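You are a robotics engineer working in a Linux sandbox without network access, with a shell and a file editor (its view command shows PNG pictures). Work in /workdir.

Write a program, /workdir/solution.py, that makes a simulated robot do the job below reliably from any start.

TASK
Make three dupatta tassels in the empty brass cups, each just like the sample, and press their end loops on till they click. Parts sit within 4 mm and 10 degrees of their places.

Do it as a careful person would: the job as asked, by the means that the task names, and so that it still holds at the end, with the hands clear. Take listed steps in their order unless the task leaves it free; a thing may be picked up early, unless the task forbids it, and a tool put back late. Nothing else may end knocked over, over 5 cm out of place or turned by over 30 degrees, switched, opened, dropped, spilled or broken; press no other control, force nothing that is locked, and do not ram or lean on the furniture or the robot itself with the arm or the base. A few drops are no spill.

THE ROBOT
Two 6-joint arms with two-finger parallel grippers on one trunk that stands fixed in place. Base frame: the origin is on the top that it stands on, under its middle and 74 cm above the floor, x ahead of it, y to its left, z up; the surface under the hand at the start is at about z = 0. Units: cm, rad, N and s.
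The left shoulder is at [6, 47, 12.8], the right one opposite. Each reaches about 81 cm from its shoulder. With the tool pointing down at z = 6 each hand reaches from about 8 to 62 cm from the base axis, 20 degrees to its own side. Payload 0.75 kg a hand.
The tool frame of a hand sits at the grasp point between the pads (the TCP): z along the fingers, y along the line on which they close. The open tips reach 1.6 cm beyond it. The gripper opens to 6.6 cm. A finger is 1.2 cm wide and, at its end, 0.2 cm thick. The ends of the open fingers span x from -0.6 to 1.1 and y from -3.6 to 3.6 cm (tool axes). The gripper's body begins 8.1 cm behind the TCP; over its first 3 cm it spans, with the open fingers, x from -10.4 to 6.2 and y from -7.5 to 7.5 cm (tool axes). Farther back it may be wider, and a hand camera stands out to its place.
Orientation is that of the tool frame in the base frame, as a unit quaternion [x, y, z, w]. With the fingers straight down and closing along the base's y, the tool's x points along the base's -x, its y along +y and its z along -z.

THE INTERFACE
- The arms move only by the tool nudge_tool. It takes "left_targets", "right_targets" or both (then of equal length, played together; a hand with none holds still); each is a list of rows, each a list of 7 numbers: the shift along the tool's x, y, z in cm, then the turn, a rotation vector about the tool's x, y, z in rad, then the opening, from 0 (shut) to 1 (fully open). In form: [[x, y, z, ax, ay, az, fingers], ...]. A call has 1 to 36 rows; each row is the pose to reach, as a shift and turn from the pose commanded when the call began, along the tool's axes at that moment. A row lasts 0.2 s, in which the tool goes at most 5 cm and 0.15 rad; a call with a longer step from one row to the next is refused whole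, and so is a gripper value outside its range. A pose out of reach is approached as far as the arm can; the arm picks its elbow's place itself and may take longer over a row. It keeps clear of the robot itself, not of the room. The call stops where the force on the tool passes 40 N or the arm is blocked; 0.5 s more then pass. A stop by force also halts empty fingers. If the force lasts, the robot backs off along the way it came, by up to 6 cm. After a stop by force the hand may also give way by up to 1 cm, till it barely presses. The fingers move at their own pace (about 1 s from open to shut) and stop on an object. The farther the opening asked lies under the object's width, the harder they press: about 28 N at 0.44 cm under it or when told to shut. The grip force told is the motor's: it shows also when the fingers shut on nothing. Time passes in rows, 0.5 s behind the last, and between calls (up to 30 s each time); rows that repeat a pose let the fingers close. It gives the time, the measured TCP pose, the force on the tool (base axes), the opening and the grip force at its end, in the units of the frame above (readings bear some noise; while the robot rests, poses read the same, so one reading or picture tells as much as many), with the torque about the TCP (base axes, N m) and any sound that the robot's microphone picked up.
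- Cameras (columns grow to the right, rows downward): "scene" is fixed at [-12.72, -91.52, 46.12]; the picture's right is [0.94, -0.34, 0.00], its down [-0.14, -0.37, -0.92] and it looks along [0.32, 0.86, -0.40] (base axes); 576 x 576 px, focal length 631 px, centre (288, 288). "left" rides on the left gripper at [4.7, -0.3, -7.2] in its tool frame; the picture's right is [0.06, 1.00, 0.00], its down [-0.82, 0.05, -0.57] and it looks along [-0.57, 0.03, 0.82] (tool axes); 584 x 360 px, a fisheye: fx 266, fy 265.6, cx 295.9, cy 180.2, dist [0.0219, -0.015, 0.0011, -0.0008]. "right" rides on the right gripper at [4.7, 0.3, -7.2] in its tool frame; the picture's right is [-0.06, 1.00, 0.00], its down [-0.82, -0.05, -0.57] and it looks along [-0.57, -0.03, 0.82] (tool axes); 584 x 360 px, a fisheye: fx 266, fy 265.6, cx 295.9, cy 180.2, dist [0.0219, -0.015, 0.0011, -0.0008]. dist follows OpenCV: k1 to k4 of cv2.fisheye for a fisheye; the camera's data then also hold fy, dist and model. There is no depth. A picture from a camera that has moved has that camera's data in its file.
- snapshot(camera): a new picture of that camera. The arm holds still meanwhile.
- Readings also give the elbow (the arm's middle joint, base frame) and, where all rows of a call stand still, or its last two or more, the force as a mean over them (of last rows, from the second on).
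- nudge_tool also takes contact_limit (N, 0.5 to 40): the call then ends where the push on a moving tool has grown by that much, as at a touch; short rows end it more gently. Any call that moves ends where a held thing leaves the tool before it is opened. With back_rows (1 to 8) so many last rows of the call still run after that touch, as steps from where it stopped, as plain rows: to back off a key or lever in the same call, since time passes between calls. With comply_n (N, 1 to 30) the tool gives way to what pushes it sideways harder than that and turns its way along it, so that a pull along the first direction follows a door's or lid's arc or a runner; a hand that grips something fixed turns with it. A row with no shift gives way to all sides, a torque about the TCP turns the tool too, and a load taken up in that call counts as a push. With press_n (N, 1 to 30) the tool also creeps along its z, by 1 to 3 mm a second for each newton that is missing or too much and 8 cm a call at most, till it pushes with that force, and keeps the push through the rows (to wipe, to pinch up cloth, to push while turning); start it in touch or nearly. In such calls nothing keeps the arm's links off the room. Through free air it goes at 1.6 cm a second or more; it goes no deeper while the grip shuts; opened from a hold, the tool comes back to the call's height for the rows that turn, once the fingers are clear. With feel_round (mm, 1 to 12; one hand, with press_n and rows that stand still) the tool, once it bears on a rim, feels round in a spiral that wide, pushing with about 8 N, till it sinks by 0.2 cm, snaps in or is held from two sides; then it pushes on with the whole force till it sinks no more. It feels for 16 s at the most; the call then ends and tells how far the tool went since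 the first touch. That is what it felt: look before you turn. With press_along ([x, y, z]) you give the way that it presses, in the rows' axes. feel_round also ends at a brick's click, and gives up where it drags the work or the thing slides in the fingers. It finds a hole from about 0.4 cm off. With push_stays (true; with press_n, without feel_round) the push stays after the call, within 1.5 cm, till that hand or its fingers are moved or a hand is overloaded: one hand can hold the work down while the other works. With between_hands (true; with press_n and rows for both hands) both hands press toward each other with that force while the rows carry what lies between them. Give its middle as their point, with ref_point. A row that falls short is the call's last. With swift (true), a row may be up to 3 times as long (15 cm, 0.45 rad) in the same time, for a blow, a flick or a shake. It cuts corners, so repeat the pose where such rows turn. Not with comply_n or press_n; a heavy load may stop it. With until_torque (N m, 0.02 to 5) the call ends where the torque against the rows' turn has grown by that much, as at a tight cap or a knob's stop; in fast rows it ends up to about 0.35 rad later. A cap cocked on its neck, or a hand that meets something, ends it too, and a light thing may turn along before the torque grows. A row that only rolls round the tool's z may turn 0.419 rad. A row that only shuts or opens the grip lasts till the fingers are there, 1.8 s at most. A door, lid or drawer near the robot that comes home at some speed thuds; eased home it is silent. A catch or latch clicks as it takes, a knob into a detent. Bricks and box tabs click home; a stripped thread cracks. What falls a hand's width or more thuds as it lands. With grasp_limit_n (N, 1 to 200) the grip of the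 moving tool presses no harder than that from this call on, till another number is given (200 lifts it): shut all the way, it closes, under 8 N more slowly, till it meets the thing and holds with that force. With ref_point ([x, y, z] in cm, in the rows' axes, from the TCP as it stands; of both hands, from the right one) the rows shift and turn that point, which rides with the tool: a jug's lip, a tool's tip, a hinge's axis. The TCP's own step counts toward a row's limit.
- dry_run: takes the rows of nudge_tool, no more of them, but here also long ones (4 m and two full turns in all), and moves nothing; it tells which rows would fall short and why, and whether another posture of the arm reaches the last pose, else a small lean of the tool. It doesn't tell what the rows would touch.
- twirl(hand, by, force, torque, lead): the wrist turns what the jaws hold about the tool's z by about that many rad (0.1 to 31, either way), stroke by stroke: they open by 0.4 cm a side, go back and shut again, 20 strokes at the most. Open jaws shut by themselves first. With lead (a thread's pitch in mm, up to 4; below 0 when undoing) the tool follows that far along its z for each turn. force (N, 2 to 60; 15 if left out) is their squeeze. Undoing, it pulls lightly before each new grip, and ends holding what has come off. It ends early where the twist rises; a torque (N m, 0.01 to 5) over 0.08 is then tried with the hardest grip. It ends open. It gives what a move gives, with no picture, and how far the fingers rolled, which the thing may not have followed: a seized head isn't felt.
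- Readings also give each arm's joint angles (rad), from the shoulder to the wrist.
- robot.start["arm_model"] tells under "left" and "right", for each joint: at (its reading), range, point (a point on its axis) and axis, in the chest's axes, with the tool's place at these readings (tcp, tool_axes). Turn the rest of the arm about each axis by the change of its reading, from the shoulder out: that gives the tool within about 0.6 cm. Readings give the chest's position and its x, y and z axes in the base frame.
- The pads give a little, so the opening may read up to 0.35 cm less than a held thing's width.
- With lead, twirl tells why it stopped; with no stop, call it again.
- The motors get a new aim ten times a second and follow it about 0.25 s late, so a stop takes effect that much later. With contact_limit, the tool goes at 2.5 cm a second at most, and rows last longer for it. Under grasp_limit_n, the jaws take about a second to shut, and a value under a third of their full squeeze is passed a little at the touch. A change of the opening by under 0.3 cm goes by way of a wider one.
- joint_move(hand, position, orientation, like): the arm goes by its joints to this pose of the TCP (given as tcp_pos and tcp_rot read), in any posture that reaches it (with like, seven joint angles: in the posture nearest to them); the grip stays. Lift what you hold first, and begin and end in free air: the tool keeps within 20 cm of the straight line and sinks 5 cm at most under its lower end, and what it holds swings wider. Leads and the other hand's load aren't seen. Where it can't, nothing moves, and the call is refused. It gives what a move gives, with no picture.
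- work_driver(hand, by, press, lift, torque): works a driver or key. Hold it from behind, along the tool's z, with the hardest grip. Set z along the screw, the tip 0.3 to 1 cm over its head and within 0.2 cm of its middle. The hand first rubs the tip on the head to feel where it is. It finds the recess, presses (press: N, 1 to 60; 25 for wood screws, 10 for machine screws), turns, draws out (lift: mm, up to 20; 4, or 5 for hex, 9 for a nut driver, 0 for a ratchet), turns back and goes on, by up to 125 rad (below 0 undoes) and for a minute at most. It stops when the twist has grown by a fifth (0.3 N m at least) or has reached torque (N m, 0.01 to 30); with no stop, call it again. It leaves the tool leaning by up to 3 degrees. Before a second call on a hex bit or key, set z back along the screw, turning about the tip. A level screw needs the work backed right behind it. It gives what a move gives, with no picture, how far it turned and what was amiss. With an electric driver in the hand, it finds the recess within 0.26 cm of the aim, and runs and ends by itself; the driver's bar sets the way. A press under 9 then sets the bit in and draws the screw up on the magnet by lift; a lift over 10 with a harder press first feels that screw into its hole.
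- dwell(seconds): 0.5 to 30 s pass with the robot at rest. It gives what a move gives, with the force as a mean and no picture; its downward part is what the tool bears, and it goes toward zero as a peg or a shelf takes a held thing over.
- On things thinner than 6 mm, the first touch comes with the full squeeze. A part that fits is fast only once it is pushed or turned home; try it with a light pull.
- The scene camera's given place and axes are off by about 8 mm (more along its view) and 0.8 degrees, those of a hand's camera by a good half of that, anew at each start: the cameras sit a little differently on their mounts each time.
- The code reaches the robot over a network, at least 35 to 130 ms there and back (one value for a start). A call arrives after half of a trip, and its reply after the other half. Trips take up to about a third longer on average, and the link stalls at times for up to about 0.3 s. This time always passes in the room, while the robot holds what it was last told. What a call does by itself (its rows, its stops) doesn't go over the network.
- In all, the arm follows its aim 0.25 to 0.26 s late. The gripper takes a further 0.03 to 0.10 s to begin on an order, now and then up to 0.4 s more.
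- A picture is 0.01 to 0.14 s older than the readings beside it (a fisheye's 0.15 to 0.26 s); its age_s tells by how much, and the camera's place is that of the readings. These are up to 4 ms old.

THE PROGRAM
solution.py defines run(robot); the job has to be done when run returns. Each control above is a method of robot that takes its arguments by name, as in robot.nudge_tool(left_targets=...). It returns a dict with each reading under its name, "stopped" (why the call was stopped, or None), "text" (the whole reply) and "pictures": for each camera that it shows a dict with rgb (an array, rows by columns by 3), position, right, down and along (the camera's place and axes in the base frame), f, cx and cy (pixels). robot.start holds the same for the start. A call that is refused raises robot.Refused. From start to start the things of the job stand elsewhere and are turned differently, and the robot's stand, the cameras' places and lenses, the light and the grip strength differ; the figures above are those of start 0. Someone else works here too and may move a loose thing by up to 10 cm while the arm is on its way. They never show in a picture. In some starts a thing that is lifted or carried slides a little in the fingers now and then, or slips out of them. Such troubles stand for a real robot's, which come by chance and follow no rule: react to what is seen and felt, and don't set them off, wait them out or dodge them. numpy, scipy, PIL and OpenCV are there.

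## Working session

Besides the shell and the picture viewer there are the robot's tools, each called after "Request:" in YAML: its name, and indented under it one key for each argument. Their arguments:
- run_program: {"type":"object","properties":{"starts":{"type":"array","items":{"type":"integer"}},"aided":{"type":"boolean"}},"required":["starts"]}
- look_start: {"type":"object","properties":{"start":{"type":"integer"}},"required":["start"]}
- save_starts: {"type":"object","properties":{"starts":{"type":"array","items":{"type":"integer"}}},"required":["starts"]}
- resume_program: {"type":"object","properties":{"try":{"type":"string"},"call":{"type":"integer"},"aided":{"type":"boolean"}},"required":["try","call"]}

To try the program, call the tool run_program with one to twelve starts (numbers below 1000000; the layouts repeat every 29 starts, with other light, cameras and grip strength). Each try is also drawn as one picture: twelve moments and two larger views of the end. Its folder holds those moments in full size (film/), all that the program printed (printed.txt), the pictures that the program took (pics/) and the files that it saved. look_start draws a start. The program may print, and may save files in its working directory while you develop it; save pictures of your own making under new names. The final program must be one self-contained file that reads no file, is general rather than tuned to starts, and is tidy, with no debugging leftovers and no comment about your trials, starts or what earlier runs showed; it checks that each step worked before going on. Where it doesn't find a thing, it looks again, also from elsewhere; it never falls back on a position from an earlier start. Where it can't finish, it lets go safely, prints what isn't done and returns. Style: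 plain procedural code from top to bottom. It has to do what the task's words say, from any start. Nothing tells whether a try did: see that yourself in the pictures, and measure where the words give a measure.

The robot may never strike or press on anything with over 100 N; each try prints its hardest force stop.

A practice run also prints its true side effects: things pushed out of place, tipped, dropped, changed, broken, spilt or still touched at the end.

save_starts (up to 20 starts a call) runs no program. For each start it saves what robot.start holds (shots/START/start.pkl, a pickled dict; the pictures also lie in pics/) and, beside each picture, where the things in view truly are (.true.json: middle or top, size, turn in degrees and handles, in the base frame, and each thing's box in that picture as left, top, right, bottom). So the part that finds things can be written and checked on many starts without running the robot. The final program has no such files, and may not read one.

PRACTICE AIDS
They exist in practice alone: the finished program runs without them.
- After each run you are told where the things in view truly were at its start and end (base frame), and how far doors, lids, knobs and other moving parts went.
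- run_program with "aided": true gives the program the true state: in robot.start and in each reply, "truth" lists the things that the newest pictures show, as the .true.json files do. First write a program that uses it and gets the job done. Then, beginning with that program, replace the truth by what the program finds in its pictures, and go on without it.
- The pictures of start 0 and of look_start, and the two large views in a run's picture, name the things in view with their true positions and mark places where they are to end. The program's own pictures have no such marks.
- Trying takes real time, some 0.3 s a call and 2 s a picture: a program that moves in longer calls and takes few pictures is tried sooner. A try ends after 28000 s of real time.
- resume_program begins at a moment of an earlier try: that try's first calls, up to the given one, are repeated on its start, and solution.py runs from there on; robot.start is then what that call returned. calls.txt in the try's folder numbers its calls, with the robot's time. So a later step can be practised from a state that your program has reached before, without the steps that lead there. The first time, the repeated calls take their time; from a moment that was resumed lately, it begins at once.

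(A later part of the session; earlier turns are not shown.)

Request:
run_program:
  starts: [215,111,321,312,221,214]
  aided: true

```text
start 215: the program ran to its end; ended at 719 s after 548 calls; force stops 0; side effects: none; picture: runs/036_start215/film.png
truly, at the start (base frame, cm): silk tassel middle [26.4, 34.0, 7.2], turned -86.0 degrees; bell cap middle [42.3, -38.0, 0.8], turned -24.0 degrees; large bead middle [52.8, -7.1, 1.2], turned -68.0 degrees; pearl bead middle [19.8, -36.0, 0.8], turned -9.0 degrees; silk tassel middle [26.8, 28.2, 7.2], turned -86.0 degrees; bell cap middle [58.0, -4.2, 0.8], turned 147.0 degrees; large bead middle [8.6, -9.9, 1.2], turned 135.0 degrees; pearl bead middle [24.6, 7.4, 0.8], turned 52.0 degrees; silk tassel middle [27.3, 22.4, 7.2], turned -86.0 degrees; bell cap middle [46.9, 7.7, 0.8], turned -9.0 degrees; large bead middle [27.1, -1.4, 1.2], turned 110.0 degrees; pearl bead middle [27.0, -12.4, 1.2], turned 108.0 degrees; end loop middle [43.8, 1.7, 1.3], turned 83.0 degrees; end loop middle [35.4, -28.9, 1.7], turned 81.0 degrees; end loop middle [29.7, 9.9, 1.3], turned -61.0 degrees; spare bead middle [33.1, -11.6, 1.6], turned -90.0 degrees
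truly, at the end (base frame, cm): silk tassel middle [37.5, 3.0, 8.2], turned -107.0 degrees; bell cap middle [37.5, 3.0, 9.2], turned 15.0 degrees; large bead middle [37.5, 3.0, 11.2], turned -51.0 degrees; pearl bead middle [37.5, 10.0, 13.1], turned -99.0 degrees; silk tassel middle [37.5, 10.0, 8.2], turned -93.0 degrees; bell cap middle [37.5, 10.0, 9.2], turned -146.0 degrees; large bead middle [37.6, 9.9, 11.2], turned 173.0 degrees; pearl bead middle [37.6, 16.9, 13.1], turned 76.0 degrees; silk tassel middle [37.5, 17.0, 8.2], turned -79.0 degrees; bell cap middle [37.5, 17.1, 9.2], turned -7.0 degrees; large bead middle [37.6, 17.0, 11.2], turned 133.0 degrees; pearl bead middle [37.5, 3.1, 13.1], turned 111.0 degrees; end loop middle [37.5, 17.0, 15.2], turned 88.0 degrees; end loop middle [37.5, 3.0, 15.2], turned 90.0 degrees; end loop middle [37.5, 10.0, 15.2], turned -89.0 degrees; spare bead middle [28.3, -28.4, 1.6], turned -90.0 degrees

start 111: the program ran to its end; ended at 731 s after 544 calls; force stops 0; side effects: none; picture: runs/036_start111/film.png
truly, at the start (base frame, cm): silk tassel middle [11.9, 26.9, 7.2], turned -66.0 degrees; bell cap middle [17.6, -36.8, 1.2], turned 159.0 degrees; large bead middle [9.5, -18.0, 1.2], turned 69.0 degrees; pearl bead middle [37.6, -18.4, 0.8], turned -22.0 degrees; silk tassel middle [14.3, 21.6, 7.2], turned -66.0 degrees; bell cap middle [19.8, -14.4, 0.8], turned -149.0 degrees; large bead middle [32.7, -16.8, 1.2], turned 76.0 degrees; pearl bead middle [34.1, -50.3, 0.8], turned -130.0 degrees; silk tassel middle [16.7, 16.4, 7.2], turned -66.0 degrees; bell cap middle [31.2, -38.6, 1.2], turned 145.0 degrees; large bead middle [10.9, -10.4, 1.2], turned -96.0 degrees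; pearl bead middle [45.7, -11.0, 0.8], turned 94.0 degrees; end loop middle [38.7, -36.0, 1.3], turned -167.0 degrees; end loop middle [29.1, -53.9, 1.3], turned -92.0 degrees; end loop middle [16.6, -24.0, 1.7], turned 163.0 degrees; magnifying glass middle [56.5, 43.0, 0.9], turned -65.0 degrees
truly, at the end (base frame, cm): silk tassel middle [27.5, -5.0, 8.2], turned -51.0 degrees; bell cap middle [27.4, 2.0, 9.2], turned -52.0 degrees; large bead middle [27.4, -5.0, 11.2], turned 41.0 degrees; pearl bead middle [27.5, -12.0, 13.1], turned -6.0 degrees; silk tassel middle [27.5, 2.0, 8.2], turned -56.0 degrees; bell cap middle [27.5, -12.0, 9.2], turned -164.0 degrees; large bead middle [27.5, -12.0, 11.2], turned 10.0 degrees; pearl bead middle [27.5, 2.1, 13.1], turned -132.0 degrees; silk tassel middle [27.5, -12.0, 8.2], turned -85.0 degrees; bell cap middle [27.4, -5.1, 9.2], turned -162.0 degrees; large bead middle [27.5, 2.0, 11.2], turned -113.0 degrees; pearl bead middle [27.5, -5.0, 13.1], turned 116.0 degrees; end loop middle [27.5, -12.0, 15.2], turned -90.0 degrees; end loop middle [27.5, 2.0, 15.2], turned -91.0 degrees; end loop middle [27.5, -5.0, 15.2], turned 89.0 degrees; bead tray middle [25.4, -34.8, 0.6], turned -90.0 degrees

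start 321: the program ran to its end; ended at 742 s after 550 calls; force stops 0; side effects: none; picture: runs/036_start321/film.png
truly, at the start (base frame, cm): silk tassel middle [40.1, 38.5, 7.2], turned -78.0 degrees; bell cap middle [23.1, 7.1, 0.8], turned 127.0 degrees; large bead middle [52.9, -16.6, 1.2], turned -23.0 degrees; pearl bead middle [37.7, -7.3, 0.8], turned -152.0 degrees; silk tassel middle [41.2, 32.8, 7.2], turned -78.0 degrees; bell cap middle [17.7, -21.5, 0.8], turned -151.0 degrees; large bead middle [25.9, -6.5, 1.2], turned -120.0 degrees; pearl bead middle [17.7, -1.8, 0.8], turned -154.0 degrees; silk tassel middle [42.4, 27.1, 7.2], turned -78.0 degrees; bell cap middle [40.0, -0.9, 0.8], turned 55.0 degrees; large bead middle [22.3, -42.5, 1.2], turned 55.0 degrees; pearl bead middle [31.8, -22.9, 1.2], turned 85.0 degrees; end loop middle [32.6, -39.7, 1.3], turned -8.0 degrees; end loop middle [43.2, -45.3, 1.3], turned 135.0 degrees; end loop middle [23.6, -21.7, 1.7], turned -66.0 degrees; spare bead middle [32.9, -16.6, 1.2], turned -90.0 degrees
truly, at the end (base frame, cm): silk tassel middle [32.5, -2.0, 8.2], turned -128.0 degrees; bell cap middle [32.4, 12.1, 9.2], turned 140.0 degrees; large bead middle [32.5, 5.1, 11.2], turned 82.0 degrees; pearl bead middle [32.5, -2.0, 13.1], turned 172.0 degrees; silk tassel middle [32.5, 5.0, 8.2], turned -113.0 degrees; bell cap middle [32.4, 4.9, 9.2], turned -94.0 degrees; large bead middle [32.5, 12.0, 11.2], turned -134.0 degrees; pearl bead middle [32.4, 12.0, 13.1], turned -132.0 degrees; silk tassel middle [32.5, 12.1, 8.2], turned -131.0 degrees; bell cap middle [32.5, -2.0, 9.2], turned 76.0 degrees; large bead middle [32.5, -1.9, 11.2], turned -10.0 degrees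; pearl bead middle [32.5, 5.1, 13.1], turned 108.0 degrees; end loop middle [32.5, 12.1, 15.2], turned -89.0 degrees; end loop middle [32.5, 5.0, 15.2], turned -90.0 degrees; end loop middle [32.5, -2.0, 15.2], turned -90.0 degrees; spare bead middle [23.3, -33.4, 1.6], turned -90.0 degrees

start 312: the program ran to its end; ended at 684 s after 516 calls; force stops 0; side effects: none; picture: runs/036_start312/film.png
truly, at the start (base frame, cm): silk tassel middle [33.7, 46.7, 7.2], turned -90.0 degrees; bell cap middle [40.7, -9.4, 1.2], turned -69.0 degrees; large bead middle [26.1, -15.0, 1.6], turned 91.0 degrees; pearl bead middle [25.8, -23.7, 1.2], turned 155.0 degrees; silk tassel middle [33.7, 40.9, 7.2], turned -90.0 degrees; bell cap middle [19.2, 10.9, 0.8], turned 136.0 degrees; large bead middle [48.1, -1.7, 1.2], turned 130.0 degrees; pearl bead middle [40.5, -0.9, 0.8], turned -18.0 degrees; silk tassel middle [33.7, 35.1, 7.2], turned -90.0 degrees; bell cap middle [49.5, 7.2, 0.8], turned -160.0 degrees; large bead middle [40.0, 16.5, 1.2], turned -113.0 degrees; pearl bead middle [10.8, -18.1, 0.8], turned 68.0 degrees; end loop middle [30.1, -16.0, 1.7], turned -63.0 degrees; end loop middle [32.1, -34.8, 1.3], turned -70.0 degrees; end loop middle [10.0, -2.9, 1.3], turned 86.0 degrees; spare bead middle [33.9, -10.2, 1.2], turned -85.0 degrees
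truly, at the end (base frame, cm): silk tassel middle [32.5, 3.0, 8.2], turned -134.0 degrees; bell cap middle [32.5, 3.0, 9.2], turned -9.0 degrees; large bead middle [32.5, 3.1, 11.2], turned 116.0 degrees; pearl bead middle [32.5, 3.1, 13.1], turned 138.0 degrees; silk tassel middle [32.4, 10.0, 8.2], turned -118.0 degrees; bell cap middle [32.4, 9.9, 9.2], turned 152.0 degrees; large bead middle [32.3, 17.0, 11.2], turned 130.0 degrees; pearl bead middle [32.4, 10.0, 13.1], turned -17.0 degrees; silk tassel middle [32.4, 17.0, 8.2], turned -118.0 degrees; bell cap middle [32.4, 17.0, 9.2], turned -105.0 degrees; large bead middle [32.4, 10.0, 11.2], turned -125.0 degrees; pearl bead middle [32.4, 17.0, 13.1], turned 106.0 degrees; end loop middle [32.4, 10.0, 15.2], turned -91.0 degrees; end loop middle [32.5, 3.0, 15.2], turned -90.0 degrees; end loop middle [32.4, 17.0, 15.2], turned 89.0 degrees; tassel stand middle [33.7, 41.0, 1.2], turned -90.0 degrees

start 221: the program ran to its end; ended at 739 s after 542 calls; force stops 0; side effects: none; picture: runs/036_start221/film.png
truly, at the start (base frame, cm): silk tassel middle [21.2, 32.4, 7.2], turned -87.0 degrees; bell cap middle [42.8, -49.8, 0.8], turned -20.0 degrees; large bead middle [28.9, -21.4, 1.6], turned -88.0 degrees; pearl bead middle [6.9, -20.6, 0.8], turned 163.0 degrees; silk tassel middle [21.5, 26.6, 7.2], turned -87.0 degrees; bell cap middle [26.4, -3.0, 0.8], turned -70.0 degrees; large bead middle [51.8, -7.5, 1.2], turned 22.0 degrees; pearl bead middle [12.7, -12.3, 0.8], turned 80.0 degrees; silk tassel middle [21.9, 20.9, 7.2], turned -87.0 degrees; bell cap middle [25.5, 1.9, 0.8], turned -4.0 degrees; large bead middle [43.5, -4.3, 1.2], turned -166.0 degrees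; pearl bead middle [30.3, -9.5, 0.8], turned -170.0 degrees; end loop middle [37.7, -32.6, 1.7], turned -55.0 degrees; end loop middle [22.9, -48.9, 1.3], turned 22.0 degrees; end loop middle [27.2, -27.5, 1.7], turned -132.0 degrees; spare bead middle [33.1, -21.6, 1.6], turned -90.0 degrees
truly, at the end (base frame, cm): silk tassel middle [37.4, -6.9, 8.2], turned -103.0 degrees; bell cap middle [37.4, -6.9, 9.2], turned 38.0 degrees; large bead middle [37.4, 7.0, 11.2], turned -63.0 degrees; pearl bead middle [37.4, 0.0, 13.1], turned 131.0 degrees; silk tassel middle [37.4, 0.0, 8.2], turned -89.0 degrees; bell cap middle [37.4, 0.0, 9.2], turned -79.0 degrees; large bead middle [37.5, 0.0, 11.2], turned 38.0 degrees; pearl bead middle [37.5, 6.9, 13.1], turned 111.0 degrees; silk tassel middle [37.4, 7.0, 8.2], turned -78.0 degrees; bell cap middle [37.4, 6.9, 9.2], turned 10.0 degrees; large bead middle [37.4, -6.9, 11.2], turned -108.0 degrees; pearl bead middle [37.5, -7.0, 13.1], turned -177.0 degrees; end loop middle [37.4, -6.9, 15.2], turned -89.0 degrees; end loop middle [37.4, 7.0, 15.2], turned 90.0 degrees; end loop middle [37.4, 0.0, 15.2], turned -91.0 degrees; spare bead middle [28.3, -38.4, 1.6], turned -90.0 degrees

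start 214: the program ran to its end; ended at 757 s after 558 calls; force stops 0; side effects: none; picture: runs/036_start214/film.png
truly, at the start (base frame, cm): silk tassel middle [23.6, 31.7, 7.2], turned -89.0 degrees; bell cap middle [30.2, -10.8, 0.8], turned -52.0 degrees; large bead middle [39.6, -46.3, 1.2], turned 160.0 degrees; pearl bead middle [53.1, -12.6, 0.8], turned -111.0 degrees; silk tassel middle [23.7, 25.9, 7.2], turned -89.0 degrees; bell cap middle [47.7, 2.4, 0.8], turned 2.0 degrees; large bead middle [17.9, -36.4, 1.2], turned 126.0 degrees; pearl bead middle [49.8, -8.2, 0.8], turned -128.0 degrees; silk tassel middle [23.8, 20.1, 7.2], turned -89.0 degrees; bell cap middle [9.0, -17.6, 0.8], turned -152.0 degrees; large bead middle [26.6, -26.5, 1.6], turned -112.0 degrees; pearl bead middle [22.3, -48.2, 0.8], turned 9.0 degrees; end loop middle [47.8, -32.9, 1.3], turned 25.0 degrees; end loop middle [48.6, -39.1, 1.3], turned -122.0 degrees; end loop middle [40.0, -32.3, 1.7], turned 57.0 degrees; spare bead middle [33.1, -21.6, 1.6], turned -90.0 degrees
truly, at the end (base frame, cm): silk tassel middle [37.5, -7.1, 8.2], turned -107.0 degrees; bell cap middle [37.5, 0.0, 9.2], turned -51.0 degrees; large bead middle [37.6, 7.0, 11.2], turned -172.0 degrees; pearl bead middle [37.4, -7.0, 13.1], turned -94.0 degrees; silk tassel middle [37.5, 0.0, 8.2], turned -95.0 degrees; bell cap middle [37.5, 6.9, 9.2], turned 7.0 degrees; large bead middle [37.4, -7.1, 11.2], turned -148.0 degrees; pearl bead middle [37.5, 0.1, 13.1], turned -112.0 degrees; silk tassel middle [37.5, 6.9, 8.2], turned -73.0 degrees; bell cap middle [37.5, -7.0, 9.2], turned 177.0 degrees; large bead middle [37.6, 0.0, 11.2], turned -55.0 degrees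; pearl bead middle [37.5, 6.9, 13.1], turned -30.0 degrees; end loop middle [37.5, -7.1, 15.2], turned 90.0 degrees; end loop middle [37.5, 7.0, 15.2], turned -90.0 degrees; end loop middle [37.5, 0.0, 15.2], turned 92.0 degrees; spare bead middle [28.3, -38.4, 1.6], turned -90.0 degrees
```

```bash
cd /workdir; W=150 tmp/g.sh 036 "^TROUBLE|^TURNED|refit|^MISSED|^RELAY|^DONE|Error|^ASIDE|^A loop"; ./build.sh; python3 dev/lint.py; grep -n "note(\|truth\|checkpoint\|open(" solution.py | head; grep -n -A8 "^def fit_ring\|^def ring_miss\|^def heading_for" solution.py | cut -c1-130; sed -i 's/The level line across a loop.s ring, by the edges of its wire; or the guess, if they do not show./The direction across a loop'"'"'s ring, by the edges of its wire; or the guess, if they do not show./' src/c_vision.py; ./build.sh; python3 dev/lint.py
```

```text
== 036_start111
TURNED tassel 7 | T-e [-0.21 0.46 0.24] tilt 0 call 64 pic 27
 refit 3.9 0.0
RELAY cap [ 17.62 -37.04 0.39] to [18. 6. 0.] right -24 call 203 pic 55
MISSED bead [-0.01 0.06 -0.19] | T-e [-0.22 0.24 0.04] tilt 1 call 310 pic 81
DONE [5, 5, 5]
== 036_start214
MISSED cap [0.04 0.03 0.44] | T-e [-0.19 -0.05 0.06] tilt 0 call 224 pic 61
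RELAY bead [ 17.9 -36.22 -0.01] to [24. 0. 0.] right -24 call 307 pic 80
TURNED bead 7 | T-e [ 0.01 -0.09 0.02] tilt 0 call 317 pic 84
 refit 4.3 15.000000000000009
TURNED bead 6 | T-e [-0.13 -0.08 -0.02] tilt 7 call 319 pic 85
MISSED pearl [ 0.01 -0.01 -1.37] | T-e [-0.19 0.02 -0.03] tilt 9 call 445 pic 114
DONE [5, 5, 5]
== 036_start215
MISSED bead [ 0.13 0.1 -0.06] | T-e [0.82 0.45 0.01] tilt 1 call 289 pic 75
TROUBLE a pearl is not where it was 487.5 call 377 pic 96
MISSED pearl [ 0.17 -0.11 0.16] | T-e [ 0.77 0.47 -0.06] tilt 0 call 404 pic 104
DONE [5, 5, 5]
== 036_start221
TURNED bead 9 | T-e [ 0.24 0.11 -0.02] tilt 8 call 310 pic 81
 refit 2.3 0.0
TURNED pearl 14 | T-e [ 0.16 0.09 -0.09] tilt 16 call 347 pic 89
 refit 3.7 0.0
RELAY loop [ 22.49 -49.1 0. ] to [24. 0. 0.] right -12 call 493 pic 121
DONE [5, 5, 5]
== 036_start312
TROUBLE a bead is not where it was 355.7 call 272 pic 71
DONE [5, 5, 5]
== 036_start321
TROUBLE a pearl is not where it was 481.5 call 359 pic 92
RELAY loop [ 32.19 -40.36 -0. ] to [18. 0. 0.] right 18 call 456 pic 116
DONE [5, 5, 5]
2351 solution.py
unused top: ['run']
axes_of undefined {'columns'}
[]
831:def fit_ring(view, sight, guess):
832-    """The level line across a loop's ring, by the edges of its wire; or the guess, if they do not show."""
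833-    lens, image, axis = view["lens"], tinted(view, "loop"), sight["axis"]
834-    middle, across = sight["middle"] + (RING_HEIGHT - sight["lift"]) * axis, guess @ view["axes"]
835-    across, shift, angle = unit(across - axis * (across @ axis)), np.zeros(3), np.arange(48)[:, None] * np.pi / 24
836-    barrel = cv2.fillConvexPoly(np.ones(image.shape, np.uint8), np.round(sight["pixels"]).astype(np.int32), 0)
837-    gap = cv2.distanceTransform(barrel, cv2.DIST_L2, 3)
838-    for span in (3.0, 3.0, 2.0, 1.5, 1.5):
839-        wire = np.tile(middle + shift + RING_RADIUS * (np.cos(angle) * axis + np.sin(angle) * across), (2, 1))
--
1608:def ring_miss(load, foot, heading):
1609-    """The turn that lays a loop's ring along the row of cups, as the sample's lies. Off the pins any way will do."""
1610-    if "ring" not in load or foot[2] < CUP_RIM:
1611-        return None
1612-    return wrap(2 * (WORLD["row"] - heading_of(carrying(load, foot, heading)[1] @ load["ring"]))) / 2
1613-
1614-
1615:def heading_for(hand, foot, rise, heading):
1616-    """The heading to set the load on with: about the planned one, unless the load has turned too far for that."""
1617-    load, things = ARM[hand]["load"], nearby(foot)
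1618-    turned, miss = length(load["axis"] - held(load["kind"], load["tilt"])["axis"]), ring_miss(load, foot, heading)
1619-    swivels = SWIVELS[:9] if miss is None else [miss]
1620-    if turned < 0.1 and abs(swivels[0]) < 0.12:
1621-        return heading + swivels[0]
1622-    options = filter(None, (stance(hand, load, foot, rise, things, heading + swivel) for swivel in swivels))
1623-    _, room, best = max(options, key=lambda option: option[0] - 0.5 * abs(option[2] - heading), default=(-9, -9, 0))
2351 solution.py
unused top: ['run']
axes_of undefined {'columns'}
[]
```

Request:
run_program:
  starts: [400,401,402,403,404,405,406,407,408,409,410,411]

```text
start 400: the program ran to its end; ended at 756 s after 548 calls; force stops 0; side effects: none; picture: runs/037_start400/film.png
truly, at the start (base frame, cm): silk tassel middle [37.8, 30.5, 7.2], turned -103.0 degrees; bell cap middle [16.8, -7.0, 0.8], turned 29.0 degrees; large bead middle [19.2, -39.0, 1.2], turned 119.0 degrees; pearl bead middle [21.4, -9.1, 0.8], turned 157.0 degrees; silk tassel middle [36.4, 24.8, 7.2], turned -103.0 degrees; bell cap middle [37.9, -37.4, 1.2], turned 33.0 degrees; large bead middle [24.1, -14.1, 1.2], turned -64.0 degrees; pearl bead middle [47.3, -1.5, 0.8], turned -121.0 degrees; silk tassel middle [35.1, 19.2, 7.2], turned -103.0 degrees; bell cap middle [12.9, -16.6, 0.8], turned -113.0 degrees; large bead middle [25.9, -48.3, 1.2], turned 42.0 degrees; pearl bead middle [43.7, -49.5, 0.8], turned -30.0 degrees; end loop middle [33.8, -28.8, 1.7], turned 83.0 degrees; end loop middle [38.9, -48.7, 1.3], turned -141.0 degrees; end loop middle [29.9, 1.9, 1.3], turned -26.0 degrees; spare bead middle [33.1, -21.6, 1.6], turned -90.0 degrees
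truly, at the end (base frame, cm): silk tassel middle [37.5, -7.0, 8.2], turned -136.0 degrees; bell cap middle [37.5, 6.9, 9.2], turned 56.0 degrees; large bead middle [37.5, -7.1, 11.2], turned -147.0 degrees; silk tassel middle [37.5, -0.1, 8.2], turned -124.0 degrees; bell cap middle [37.5, -0.1, 9.2], turned 70.0 degrees; large bead middle [37.5, 7.0, 11.2], turned -35.0 degrees; pearl bead middle [37.5, 6.9, 13.1], turned -140.0 degrees; silk tassel middle [37.5, 6.9, 8.2], turned -111.0 degrees; bell cap middle [37.5, -7.0, 9.2], turned -126.0 degrees; large bead middle [37.5, -0.1, 11.2], turned 58.0 degrees; end loop middle [37.5, 6.9, 15.2], turned -90.0 degrees; spare bead middle [28.3, -38.4, 1.6], turned -90.0 degrees; bead tray middle [35.5, -30.0, 0.6], turned -90.0 degrees; tassel stand middle [36.3, 25.0, 1.2], turned -103.0 degrees; spare bead middle [33.1, -21.6, 1.6], turned -90.0 degrees; spare bead middle [37.9, -21.6, 1.2], turned -90.0 degrees
Tassel 1 is done.
Tassel 2 is done.
Tassel 3 is done.

start 401: the program ran to its end; ended at 765 s after 554 calls; force stops 0; side effects: none; picture: runs/037_start401/film.png
truly, at the start (base frame, cm): silk tassel middle [11.9, 26.9, 7.2], turned -66.0 degrees; bell cap middle [17.6, -36.8, 1.2], turned 159.0 degrees; large bead middle [9.5, -18.0, 1.2], turned 69.0 degrees; pearl bead middle [37.6, -18.4, 0.8], turned -22.0 degrees; silk tassel middle [14.3, 21.6, 7.2], turned -66.0 degrees; bell cap middle [19.8, -14.4, 0.8], turned -149.0 degrees; large bead middle [32.7, -16.8, 1.2], turned 76.0 degrees; pearl bead middle [34.1, -50.3, 0.8], turned -130.0 degrees; silk tassel middle [16.7, 16.4, 7.2], turned -66.0 degrees; bell cap middle [31.2, -38.6, 1.2], turned 145.0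 degrees; large bead middle [10.9, -10.4, 1.2], turned -96.0 degrees; pearl bead middle [45.7, -11.0, 0.8], turned 94.0 degrees; end loop middle [38.7, -36.0, 1.3], turned -167.0 degrees; end loop middle [29.1, -53.9, 1.3], turned -92.0 degrees; end loop middle [16.6, -24.0, 1.7], turned 163.0 degrees; magnifying glass middle [56.5, 43.0, 0.9], turned -65.0 degrees
truly, at the end (base frame, cm): silk tassel middle [27.5, -5.0, 8.2], turned -60.0 degrees; bell cap middle [27.5, 2.0, 9.2], turned -52.0 degrees; large bead middle [27.5, 2.0, 11.2], turned 51.0 degrees; pearl bead middle [27.5, -12.0, 13.1], turned -6.0 degrees; silk tassel middle [27.5, 2.0, 8.2], turned -59.0 degrees; bell cap middle [27.5, -12.1, 9.2], turned -166.0 degrees; large bead middle [27.5, -12.1, 11.2], turned 25.0 degrees; pearl bead middle [27.5, 2.0, 13.1], turned -132.0 degrees; silk tassel middle [27.5, -12.0, 8.2], turned -89.0 degrees; bell cap middle [27.4, -5.0, 9.2], turned -170.0 degrees; large bead middle [27.4, -5.1, 11.2], turned -116.0 degrees; pearl bead middle [27.5, -5.1, 13.1], turned 116.0 degrees; end loop middle [27.5, -5.0, 15.2], turned -88.0 degrees; end loop middle [27.5, 2.0, 15.2], turned -90.0 degrees; end loop middle [27.5, -12.0, 15.2], turned 87.0 degrees; bead tray middle [25.5, -35.0, 0.6], turned -90.0 degrees
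Setback: a loop's ring stands otherwise than it seemed
Setback: a loop is not where it was
Tassel 1 is done.
Tassel 2 is done.
Tassel 3 is done.

start 402: the program ran to its end; ended at 681 s after 523 calls; force stops 0; side effects: none; picture: runs/037_start402/film.png
truly, at the start (base frame, cm): silk tassel middle [45.1, 29.6, 7.2], turned -125.0 degrees; bell cap middle [8.2, -17.6, 0.8], turned 38.0 degrees; large bead middle [23.3, -15.0, 1.6], turned 175.0 degrees; pearl bead middle [10.7, -25.7, 0.8], turned 30.0 degrees; silk tassel middle [41.7, 24.9, 7.2], turned -125.0 degrees; bell cap middle [46.5, -3.8, 0.8], turned -25.0 degrees; large bead middle [32.3, -8.9, 1.2], turned -36.0 degrees; pearl bead middle [43.7, -34.6, 0.8], turned 82.0 degrees; silk tassel middle [38.4, 20.2, 7.2], turned -125.0 degrees; bell cap middle [22.7, 6.3, 0.8], turned 72.0 degrees; large bead middle [24.2, 0.3, 1.2], turned -68.0 degrees; pearl bead middle [36.9, -47.0, 0.8], turned 135.0 degrees; end loop middle [39.7, -30.3, 1.7], turned -117.0 degrees; end loop middle [36.6, -43.0, 1.3], turned -31.0 degrees; end loop middle [10.7, 2.7, 1.3], turned -144.0 degrees; spare bead middle [28.1, -16.6, 1.6], turned -90.0 degrees
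truly, at the end (base frame, cm): silk tassel middle [32.5, 12.1, 8.2], turned -171.0 degrees; bell cap middle [32.5, 5.1, 9.2], turned 18.0 degrees; large bead middle [32.5, 12.0, 11.2], turned -147.0 degrees; pearl bead middle [32.5, 5.1, 13.1], turned -16.0 degrees; silk tassel middle [32.5, 5.1, 8.2], turned -165.0 degrees; bell cap middle [32.5, -2.0, 9.2], turned -12.0 degrees; large bead middle [32.4, -2.0, 11.2], turned -67.0 degrees; pearl bead middle [32.5, -2.1, 13.1], turned 140.0 degrees; silk tassel middle [32.5, -2.0, 8.2], turned -176.0 degrees; bell cap middle [32.5, 12.1, 9.2], turned 81.0 degrees; large bead middle [32.5, 5.0, 11.2], turned -62.0 degrees; pearl bead middle [32.4, 12.1, 13.1], turned 150.0 degrees; end loop middle [32.5, -2.1, 15.2], turned -90.0 degrees; end loop middle [32.5, 5.1, 15.2], turned 91.0 degrees; end loop middle [32.5, 12.1, 15.2], turned -94.0 degrees; spare bead middle [23.3, -33.4, 1.6], turned -90.0 degrees
Tassel 1 is done.
Tassel 2 is done.
Tassel 3 is done.

start 403: the program ran to its end; ended at 673 s after 508 calls; force stops 0; side effects: none; picture: runs/037_start403/film.png
truly, at the start (base frame, cm): silk tassel middle [30.8, 35.9, 7.2], turned -118.0 degrees; bell cap middle [18.2, -12.9, 0.8], turned 85.0 degrees; large bead middle [15.4, -7.4, 1.2], turned 127.0 degrees; pearl bead middle [17.6, -29.1, 0.8], turned -62.0 degrees; silk tassel middle [28.1, 30.8, 7.2], turned -118.0 degrees; bell cap middle [26.2, -31.6, 1.2], turned -52.0 degrees; large bead middle [9.0, -20.0, 1.2], turned 3.0 degrees; pearl bead middle [23.9, 2.6, 0.8], turned 143.0 degrees; silk tassel middle [25.3, 25.7, 7.2], turned -118.0 degrees; bell cap middle [23.2, 12.7, 0.8], turned 153.0 degrees; large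 bead middle [42.7, -44.9, 1.2], turned -97.0 degrees; pearl bead middle [36.6, -48.7, 0.8], turned 28.0 degrees; end loop middle [39.4, -25.5, 1.7], turned -56.0 degrees; end loop middle [28.1, -45.4, 1.3], turned -90.0 degrees; end loop middle [15.4, 2.1, 1.3], turned -59.0 degrees; spare bead middle [28.1, -21.6, 1.6], turned -90.0 degrees
truly, at the end (base frame, cm): silk tassel middle [32.5, -7.1, 8.2], turned -144.0 degrees; bell cap middle [32.4, 7.0, 9.2], turned 107.0 degrees; large bead middle [32.4, 7.0, 11.2], turned 150.0 degrees; pearl bead middle [32.5, 0.2, 13.1], turned 4.0 degrees; silk tassel middle [32.5, 0.1, 8.2], turned -129.0 degrees; bell cap middle [32.4, -7.1, 9.2], turned -34.0 degrees; large bead middle [32.5, -7.1, 11.2], turned -25.0 degrees; pearl bead middle [32.5, 7.0, 13.1], turned 154.0 degrees; silk tassel middle [32.4, 7.0, 8.2], turned -127.0 degrees; bell cap middle [32.5, 0.0, 9.2], turned 165.0 degrees; large bead middle [32.4, 0.2, 11.2], turned -10.0 degrees; pearl bead middle [32.5, -7.1, 13.1], turned 86.0 degrees; end loop middle [32.5, -7.1, 15.2], turned 89.0 degrees; end loop middle [32.5, 0.1, 15.2], turned -90.0 degrees; end loop middle [32.5, 7.0, 15.2], turned -91.0 degrees; spare bead middle [23.3, -38.4, 1.6], turned -90.0 degrees
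Tassel 1 is done.
Tassel 2 is done.
Tassel 3 is done.

start 404: the program ran to its end; ended at 722 s after 548 calls; force stops 0; side effects: none; picture: runs/037_start404/film.png
truly, at the start (base frame, cm): silk tassel middle [33.9, 43.2, 7.2], turned -91.0 degrees; bell cap middle [13.2, -13.1, 0.8], turned -170.0 degrees; large bead middle [35.0, -37.4, 1.2], turned -5.0 degrees; pearl bead middle [36.6, -24.4, 1.2], turned 11.0 degrees; silk tassel middle [33.7, 37.4, 7.2], turned -91.0 degrees; bell cap middle [28.3, -8.5, 1.2], turned -89.0 degrees; large bead middle [26.3, 24.9, 1.2], turned 18.0 degrees; pearl bead middle [28.1, 3.4, 0.8], turned 122.0 degrees; silk tassel middle [33.6, 31.6, 7.2], turned -91.0 degrees; bell cap middle [26.5, 16.5, 0.8], turned -43.0 degrees; large bead middle [14.9, -33.2, 1.2], turned -76.0 degrees; pearl bead middle [12.6, -1.7, 0.8], turned 120.0 degrees; end loop middle [51.5, 4.4, 1.3], turned -29.0 degrees; end loop middle [42.9, -20.0, 1.7], turned 171.0 degrees; end loop middle [32.2, 15.5, 1.3], turned -104.0 degrees; spare bead middle [34.9, -10.0, 1.6], turned -87.0 degrees
truly, at the end (base frame, cm): silk tassel middle [37.5, 3.0, 8.2], turned -122.0 degrees; bell cap middle [37.5, 9.9, 9.2], turned -139.0 degrees; large bead middle [37.5, 3.1, 11.2], turned 38.0 degrees; pearl bead middle [37.5, 3.1, 13.1], turned 36.0 degrees; silk tassel middle [37.5, 10.0, 8.2], turned -122.0 degrees; bell cap middle [37.4, 3.0, 9.2], turned -60.0 degrees; large bead middle [37.4, 17.1, 11.2], turned 5.0 degrees; pearl bead middle [37.4, 9.9, 13.1], turned 137.0 degrees; silk tassel middle [37.5, 17.0, 8.2], turned -105.0 degrees; bell cap middle [37.4, 17.0, 9.2], turned -32.0 degrees; large bead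 middle [37.5, 10.0, 11.2], turned -139.0 degrees; pearl bead middle [37.4, 17.0, 13.1], turned -157.0 degrees; end loop middle [37.5, 17.0, 15.2], turned -88.0 degrees; end loop middle [37.5, 3.0, 15.2], turned -85.0 degrees; end loop middle [37.5, 10.0, 15.2], turned -92.0 degrees; tassel stand middle [33.6, 37.4, 1.2], turned -91.0 degrees
Tassel 1 is done.
Tassel 2 is done.
Tassel 3 is done.

start 405: the program ran to its end; ended at 851 s after 624 calls; force stops 0; side effects: none; picture: runs/037_start405/film.png
truly, at the start (base frame, cm): silk tassel middle [27.1, 45.7, 7.2], turned -130.0 degrees; bell cap middle [37.5, 7.6, 0.8], turned -73.0 degrees; large bead middle [38.1, -29.9, 1.2], turned -121.0 degrees; pearl bead middle [34.2, -39.8, 0.8], turned -156.0 degrees; silk tassel middle [23.4, 41.2, 7.2], turned -130.0 degrees; bell cap middle [7.9, -13.2, 0.8], turned -117.0 degrees; large bead middle [31.1, -22.8, 1.6], turned -25.0 degrees; pearl bead middle [14.7, 9.5, 0.8], turned 151.0 degrees; silk tassel middle [19.7, 36.8, 7.2], turned -130.0 degrees; bell cap middle [39.2, -2.3, 0.8], turned 86.0 degrees; large bead middle [11.9, -1.1, 1.2], turned 140.0 degrees; pearl bead middle [14.2, -36.3, 0.8], turned -100.0 degrees; end loop middle [45.9, -13.8, 1.3], turned 84.0 degrees; end loop middle [38.4, -24.2, 1.3], turned 100.0 degrees; end loop middle [4.0, -6.9, 1.3], turned 24.0 degrees; spare bead middle [27.9, -11.6, 1.2], turned -90.0 degrees
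truly, at the end (base frame, cm): silk tassel middle [27.5, 17.0, 8.2], turned 178.0 degrees; bell cap middle [27.4, 9.9, 9.2], turned -80.0 degrees; large bead middle [27.5, 10.0, 11.2], turned -51.0 degrees; pearl bead middle [27.5, 3.0, 13.1], turned -104.0 degrees; silk tassel middle [27.5, 10.0, 8.2], turned -171.0 degrees; bell cap middle [27.4, 2.9, 9.2], turned -136.0 degrees; large bead middle [27.4, 3.0, 11.2], turned -1.0 degrees; pearl bead middle [27.4, 17.0, 13.1], turned 173.0 degrees; silk tassel middle [27.5, 2.9, 8.2], turned -170.0 degrees; bell cap middle [27.5, 16.9, 9.2], turned 79.0 degrees; large bead middle [27.4, 16.9, 11.2], turned -146.0 degrees; pearl bead middle [27.4, 9.9, 13.1], turned 21.0 degrees; end loop middle [27.5, 17.0, 15.2], turned 91.0 degrees; end loop middle [27.5, 2.9, 15.2], turned 90.0 degrees; end loop middle [27.5, 10.0, 15.2], turned -92.0 degrees; tassel stand middle [23.3, 41.2, 1.2], turned -130.0 degrees
Tassel 1 is done.
Tassel 2 is done.
Tassel 3 is done.

start 406: the program ran to its end; ended at 720 s after 539 calls; force stops 0; side effects: none; picture: runs/037_start406/film.png
truly, at the start (base frame, cm): silk tassel middle [12.7, 33.3, 7.2], turned -92.0 degrees; bell cap middle [37.8, -34.5, 0.8], turned 45.0 degrees; large bead middle [5.5, -12.2, 1.2], turned -20.0 degrees; pearl bead middle [24.3, -47.6, 0.8], turned 19.0 degrees; silk tassel middle [12.5, 27.5, 7.2], turned -92.0 degrees; bell cap middle [26.3, -31.9, 1.2], turned 71.0 degrees; large bead middle [38.4, -13.4, 1.2], turned 138.0 degrees; pearl bead middle [29.2, -39.7, 1.2], turned -141.0 degrees; silk tassel middle [12.3, 21.7, 7.2], turned -92.0 degrees; bell cap middle [16.3, -1.9, 0.8], turned -82.0 degrees; large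 bead middle [35.0, -1.9, 1.2], turned -129.0 degrees; pearl bead middle [11.3, -12.0, 0.8], turned 1.0 degrees; end loop middle [30.2, -33.0, 1.7], turned -71.0 degrees; end loop middle [33.8, -40.5, 1.7], turned -132.0 degrees; bead tray middle [25.5, -30.0, 0.6], turned -90.0 degrees; spare bead middle [27.9, -21.6, 1.2], turned -90.0 degrees
truly, at the end (base frame, cm): silk tassel middle [27.4, -6.9, 8.2], turned -94.0 degrees; bell cap middle [27.4, -7.0, 9.2], turned 104.0 degrees; large bead middle [27.5, 0.0, 11.2], turned -46.0 degrees; pearl bead middle [27.5, 7.1, 13.1], turned -22.0 degrees; silk tassel middle [27.5, 0.0, 8.2], turned -81.0 degrees; bell cap middle [27.5, 0.0, 9.2], turned 111.0 degrees; large bead middle [27.4, -6.9, 11.2], turned 154.0 degrees; pearl bead middle [27.5, 0.0, 13.1], turned -3.0 degrees; silk tassel middle [27.5, 7.1, 8.2], turned -77.0 degrees; bell cap middle [27.5, 7.0, 9.2], turned -61.0 degrees; large bead middle [27.5, 7.1, 11.2], turned -71.0 degrees; pearl bead middle [27.5, -6.9, 13.1], turned -20.0 degrees; end loop middle [27.4, -6.9, 15.2], turned -90.0 degrees; end loop middle [27.5, 7.1, 15.2], turned -89.0 degrees; end loop middle [27.5, 0.0, 15.2], turned 90.0 degrees; ball of yarn middle [53.1, -44.4, 10.5], turned -73.0 degrees
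Setback: a loop's ring stands otherwise than it seemed
Tassel 1 is done.
Tassel 2 is done.
Tassel 3 is done.

start 407: the program ran to its end; ended at 741 s after 554 calls; force stops 0; side effects: none; picture: runs/037_start407/film.png
truly, at the start (base frame, cm): silk tassel middle [30.8, 31.3, 7.2], turned -122.0 degrees; bell cap middle [33.5, -13.7, 0.8], turned 58.0 degrees; large bead middle [6.9, -18.9, 1.2], turned 115.0 degrees; pearl bead middle [19.3, -11.5, 0.8], turned 5.0 degrees; silk tassel middle [27.8, 26.4, 7.2], turned -122.0 degrees; bell cap middle [9.2, -28.9, 0.8], turned 133.0 degrees; large bead middle [21.7, -47.8, 1.2], turned 80.0 degrees; pearl bead middle [35.0, 10.2, 0.8], turned 106.0 degrees; silk tassel middle [24.7, 21.5, 7.2], turned -122.0 degrees; bell cap middle [45.4, -1.5, 0.8], turned -109.0 degrees; large bead middle [39.2, -1.6, 1.2], turned 157.0 degrees; pearl bead middle [23.9, -37.5, 1.2], turned -34.0 degrees; end loop middle [37.6, -25.4, 1.3], turned 153.0 degrees; end loop middle [30.4, -48.7, 1.3], turned -173.0 degrees; end loop middle [16.0, -7.5, 1.3], turned -80.0 degrees; ball of yarn middle [48.1, -36.9, 4.7], turned -97.0 degrees
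truly, at the end (base frame, cm): silk tassel middle [27.5, -7.0, 8.2], turned -143.0 degrees; bell cap middle [27.5, -6.9, 9.2], turned 60.0 degrees; large bead middle [27.4, 0.0, 11.2], turned 92.0 degrees; pearl bead middle [27.6, -6.9, 13.1], turned -1.0 degrees; silk tassel middle [27.4, 0.0, 8.2], turned -138.0 degrees; bell cap middle [27.5, 0.0, 9.2], turned 163.0 degrees; large bead middle [27.5, -7.1, 11.2], turned -137.0 degrees; pearl bead middle [27.5, 0.0, 13.1], turned 61.0 degrees; silk tassel middle [27.5, 7.1, 8.2], turned -131.0 degrees; bell cap middle [27.5, 7.0, 9.2], turned -118.0 degrees; large bead middle [27.5, 7.1, 11.2], turned 150.0 degrees; pearl bead middle [27.5, 7.1, 13.1], turned 51.0 degrees; end loop middle [27.5, -7.0, 15.2], turned -90.0 degrees; end loop middle [27.4, 0.0, 15.2], turned -90.0 degrees; end loop middle [27.5, 7.1, 15.2], turned -90.0 degrees; ball of yarn middle [53.1, -44.5, 10.5], turned -73.0 degrees
Setback: a cap is not where it was
Tassel 1 is done.
Tassel 2 is done.
Tassel 3 is done.

start 408: the program ran to its end; ended at 833 s after 622 calls; force stops 0; side effects: none; picture: runs/037_start408/film.png
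truly, at the start (base frame, cm): silk tassel middle [40.0, 38.5, 7.2], turned -78.0 degrees; bell cap middle [23.1, 7.1, 0.8], turned 127.0 degrees; large bead middle [52.9, -16.6, 1.2], turned -23.0 degrees; pearl bead middle [37.7, -7.3, 0.8], turned -152.0 degrees; silk tassel middle [41.2, 32.8, 7.2], turned -78.0 degrees; bell cap middle [17.7, -21.5, 0.8], turned -151.0 degrees; large bead middle [25.9, -6.5, 1.2], turned -120.0 degrees; pearl bead middle [17.7, -1.8, 0.8], turned -154.0 degrees; silk tassel middle [42.4, 27.2, 7.2], turned -78.0 degrees; bell cap middle [40.0, -0.9, 0.8], turned 55.0 degrees; large bead middle [22.3, -42.5, 1.2], turned 55.0 degrees; pearl bead middle [31.8, -22.9, 1.2], turned 85.0 degrees; end loop middle [32.6, -39.7, 1.3], turned -8.0 degrees; end loop middle [43.2, -45.3, 1.3], turned 135.0 degrees; end loop middle [23.6, -21.7, 1.7], turned -66.0 degrees; spare bead middle [32.9, -16.6, 1.2], turned -90.0 degrees
truly, at the end (base frame, cm): silk tassel middle [32.4, -2.0, 8.2], turned -125.0 degrees; bell cap middle [32.5, 12.1, 9.2], turned 141.0 degrees; large bead middle [32.6, 5.0, 11.2], turned 82.0 degrees; pearl bead middle [32.5, -2.0, 13.1], turned 171.0 degrees; silk tassel middle [32.5, 5.0, 8.2], turned -112.0 degrees; bell cap middle [32.6, 5.1, 9.2], turned -93.0 degrees; large bead middle [32.4, 12.1, 11.2], turned -139.0 degrees; pearl bead middle [32.5, 12.1, 13.1], turned -133.0 degrees; silk tassel middle [32.5, 12.1, 8.2], turned -128.0 degrees; bell cap middle [32.5, -2.0, 9.2], turned 75.0 degrees; large bead middle [32.4, -1.9, 11.2], turned -10.0 degrees; pearl bead middle [32.5, 5.1, 13.1], turned 123.0 degrees; end loop middle [32.5, 5.0, 15.2], turned -89.0 degrees; end loop middle [32.5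, 12.1, 15.2], turned -88.0 degrees; end loop middle [32.4, -2.0, 15.2], turned -90.0 degrees; spare bead middle [23.3, -33.4, 1.6], turned -90.0 degrees
Tassel 1 is done.
Tassel 2 is done.
Tassel 3 is done.

start 409: the program ran to its end; ended at 659 s after 501 calls; force stops 0; side effects: none; picture: runs/037_start409/film.png
truly, at the start (base frame, cm): silk tassel middle [19.5, 34.6, 7.2], turned -121.0 degrees; bell cap middle [41.7, 4.4, 0.8], turned 57.0 degrees; large bead middle [26.5, -4.6, 1.2], turned 175.0 degrees; pearl bead middle [7.6, -25.2, 0.8], turned -146.0 degrees; silk tassel middle [16.5, 29.6, 7.2], turned -121.0 degrees; bell cap middle [3.5, -12.5, 0.8], turned 122.0 degrees; large bead middle [36.1, -3.1, 1.2], turned -87.0 degrees; pearl bead middle [45.4, -7.9, 0.8], turned 58.0 degrees; silk tassel middle [13.6, 24.6, 7.2], turned -121.0 degrees; bell cap middle [37.3, -35.3, 0.8], turned -133.0 degrees; large bead middle [50.3, 7.2, 1.2], turned -29.0 degrees; pearl bead middle [20.8, 9.0, 0.8], turned -162.0 degrees; end loop middle [35.4, -28.0, 1.7], turned -169.0 degrees; end loop middle [25.6, -37.5, 1.3], turned -148.0 degrees; end loop middle [18.3, -19.6, 1.7], turned -99.0 degrees; spare bead middle [27.9, -11.6, 1.2], turned -90.0 degrees
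truly, at the end (base frame, cm): silk tassel middle [27.5, 3.0, 8.2], turned -139.0 degrees; bell cap middle [27.5, 17.0, 9.2], turned 52.0 degrees; large bead middle [27.4, 3.0, 11.2], turned 178.0 degrees; pearl bead middle [27.5, 3.1, 13.1], turned 165.0 degrees; silk tassel middle [27.4, 10.0, 8.2], turned -120.0 degrees; bell cap middle [27.4, 3.0, 9.2], turned 96.0 degrees; large bead middle [27.5, 10.0, 11.2], turned -87.0 degrees; pearl bead middle [27.5, 17.0, 13.1], turned 58.0 degrees; silk tassel middle [27.5, 17.0, 8.2], turned -102.0 degrees; bell cap middle [27.5, 10.1, 9.2], turned -37.0 degrees; large bead middle [27.5, 17.0, 11.2], turned -41.0 degrees; pearl bead middle [27.5, 10.0, 13.1], turned 172.0 degrees; end loop middle [27.5, 17.0, 15.2], turned -91.0 degrees; end loop middle [27.5, 3.0, 15.2], turned -89.0 degrees; end loop middle [27.4, 10.0, 15.2], turned -90.0 degrees; ball of yarn middle [53.1, -34.5, 10.5], turned -73.0 degrees
Tassel 1 is done.
Tassel 2 is done.
Tassel 3 is done.

start 410: the program ran to its end; ended at 684 s after 535 calls; force stops 0; side effects: none; picture: runs/037_start410/film.png
truly, at the start (base frame, cm): silk tassel middle [12.5, 34.7, 7.2], turned -78.0 degrees; bell cap middle [19.7, -26.1, 1.2], turned -29.0 degrees; large bead middle [15.5, -6.3, 1.2], turned 62.0 degrees; pearl bead middle [34.2, -48.6, 0.8], turned -130.0 degrees; silk tassel middle [13.7, 29.0, 7.2], turned -78.0 degrees; bell cap middle [9.4, -8.6, 0.8], turned -148.0 degrees; large bead middle [39.5, -14.2, 1.2], turned 0.0 degrees; pearl bead middle [34.9, -7.9, 0.8], turned 53.0 degrees; silk tassel middle [14.9, 23.3, 7.2], turned -78.0 degrees; bell cap middle [7.0, -23.2, 0.8], turned 172.0 degrees; large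 bead middle [41.3, -5.2, 1.2], turned 70.0 degrees; pearl bead middle [25.0, -36.9, 1.2], turned -118.0 degrees; end loop middle [33.2, -34.8, 1.7], turned -160.0 degrees; end loop middle [38.4, -49.7, 1.3], turned -12.0 degrees; end loop middle [14.4, -2.0, 1.3], turned 63.0 degrees; ball of yarn middle [53.1, -44.4, 10.5], turned -73.0 degrees
truly, at the end (base frame, cm): silk tassel middle [27.5, 7.0, 8.2], turned -78.0 degrees; bell cap middle [27.5, -6.9, 9.2], turned -27.0 degrees; large bead middle [27.5, 7.1, 11.2], turned 79.0 degrees; pearl bead middle [27.4, 0.1, 13.1], turned -60.0 degrees; silk tassel middle [27.5, -6.9, 8.2], turned -95.0 degrees; bell cap middle [27.4, 0.0, 9.2], turned -160.0 degrees; large bead middle [27.5, 0.0, 11.2], turned 20.0 degrees; pearl bead middle [27.5, -7.0, 13.1], turned 13.0 degrees; silk tassel middle [27.5, 0.0, 8.2], turned -75.0 degrees; bell cap middle [27.5, 7.0, 9.2], turned 161.0 degrees; large bead middle [27.5, -7.0, 11.2], turned 80.0 degrees; pearl bead middle [27.5, 7.1, 13.1], turned -50.0 degrees; end loop middle [27.5, 0.0, 15.2], turned -90.0 degrees; end loop middle [27.5, 7.0, 15.2], turned 90.0 degrees; end loop middle [27.5, -6.9, 15.2], turned 90.0 degrees; ball of yarn middle [53.1, -44.4, 10.5], turned -73.0 degrees
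Tassel 1 is done.
Tassel 2 is done.
Tassel 3 is done.

start 411: the program ran to its end; ended at 865 s after 618 calls; force stops 0; side effects: none; picture: runs/037_start411/film.png
truly, at the start (base frame, cm): silk tassel middle [19.4, 39.9, 7.2], turned -117.0 degrees; bell cap middle [-2.4, -18.9, 0.8], turned 41.0 degrees; large bead middle [13.0, -24.8, 1.2], turned 102.0 degrees; pearl bead middle [25.8, -43.0, 0.8], turned -170.0 degrees; silk tassel middle [16.8, 34.7, 7.2], turned -117.0 degrees; bell cap middle [38.1, -1.7, 0.8], turned -82.0 degrees; large bead middle [20.6, 5.0, 1.2], turned 145.0 degrees; pearl bead middle [45.2, -12.9, 0.8], turned 100.0 degrees; silk tassel middle [14.2, 29.5, 7.2], turned -117.0 degrees; bell cap middle [38.7, 12.3, 0.8], turned 124.0 degrees; large bead middle [37.7, -34.3, 1.2], turned -57.0 degrees; pearl bead middle [6.9, -28.2, 0.8], turned -53.0 degrees; end loop middle [32.7, -22.8, 1.7], turned -90.0 degrees; end loop middle [25.1, -27.5, 1.7], turned 62.0 degrees; end loop middle [16.5, -10.7, 1.7], turned -131.0 degrees; spare bead middle [27.9, -11.6, 1.2], turned -90.0 degrees
truly, at the end (base frame, cm): silk tassel middle [27.4, 17.0, 8.2], turned -142.0 degrees; bell cap middle [27.4, 3.2, 9.2], turned 2.0 degrees; large bead middle [27.4, 10.0, 11.2], turned 173.0 degrees; pearl bead middle [27.5, 3.1, 13.1], turned -142.0 degrees; silk tassel middle [27.4, 10.0, 8.2], turned -99.0 degrees; bell cap middle [27.3, 10.0, 9.2], turned -85.0 degrees; large bead middle [27.4, 17.1, 11.2], turned 145.0 degrees; pearl bead middle [27.5, 17.0, 13.1], turned 103.0 degrees; silk tassel middle [27.5, 3.1, 8.2], turned -99.0 degrees; bell cap middle [27.4, 17.0, 9.2], turned 102.0 degrees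; large bead middle [27.4, 3.1, 11.2], turned 34.0 degrees; pearl bead middle [27.3, 10.0, 13.1], turned -156.0 degrees; end loop middle [27.5, 3.1, 15.2], turned -89.0 degrees; end loop middle [27.4, 17.0, 15.2], turned 88.0 degrees; end loop middle [27.4, 10.0, 15.2], turned -91.0 degrees; ball of yarn middle [53.1, -34.4, 10.5], turned -73.0 degrees
Setback: a cap is not where it was
Setback: the pearl does not go onto the pin
Setback: a loop's ring stands otherwise than it seemed
Tassel 1 is done.
Tassel 2 is done.
Tassel 3 is done.
```

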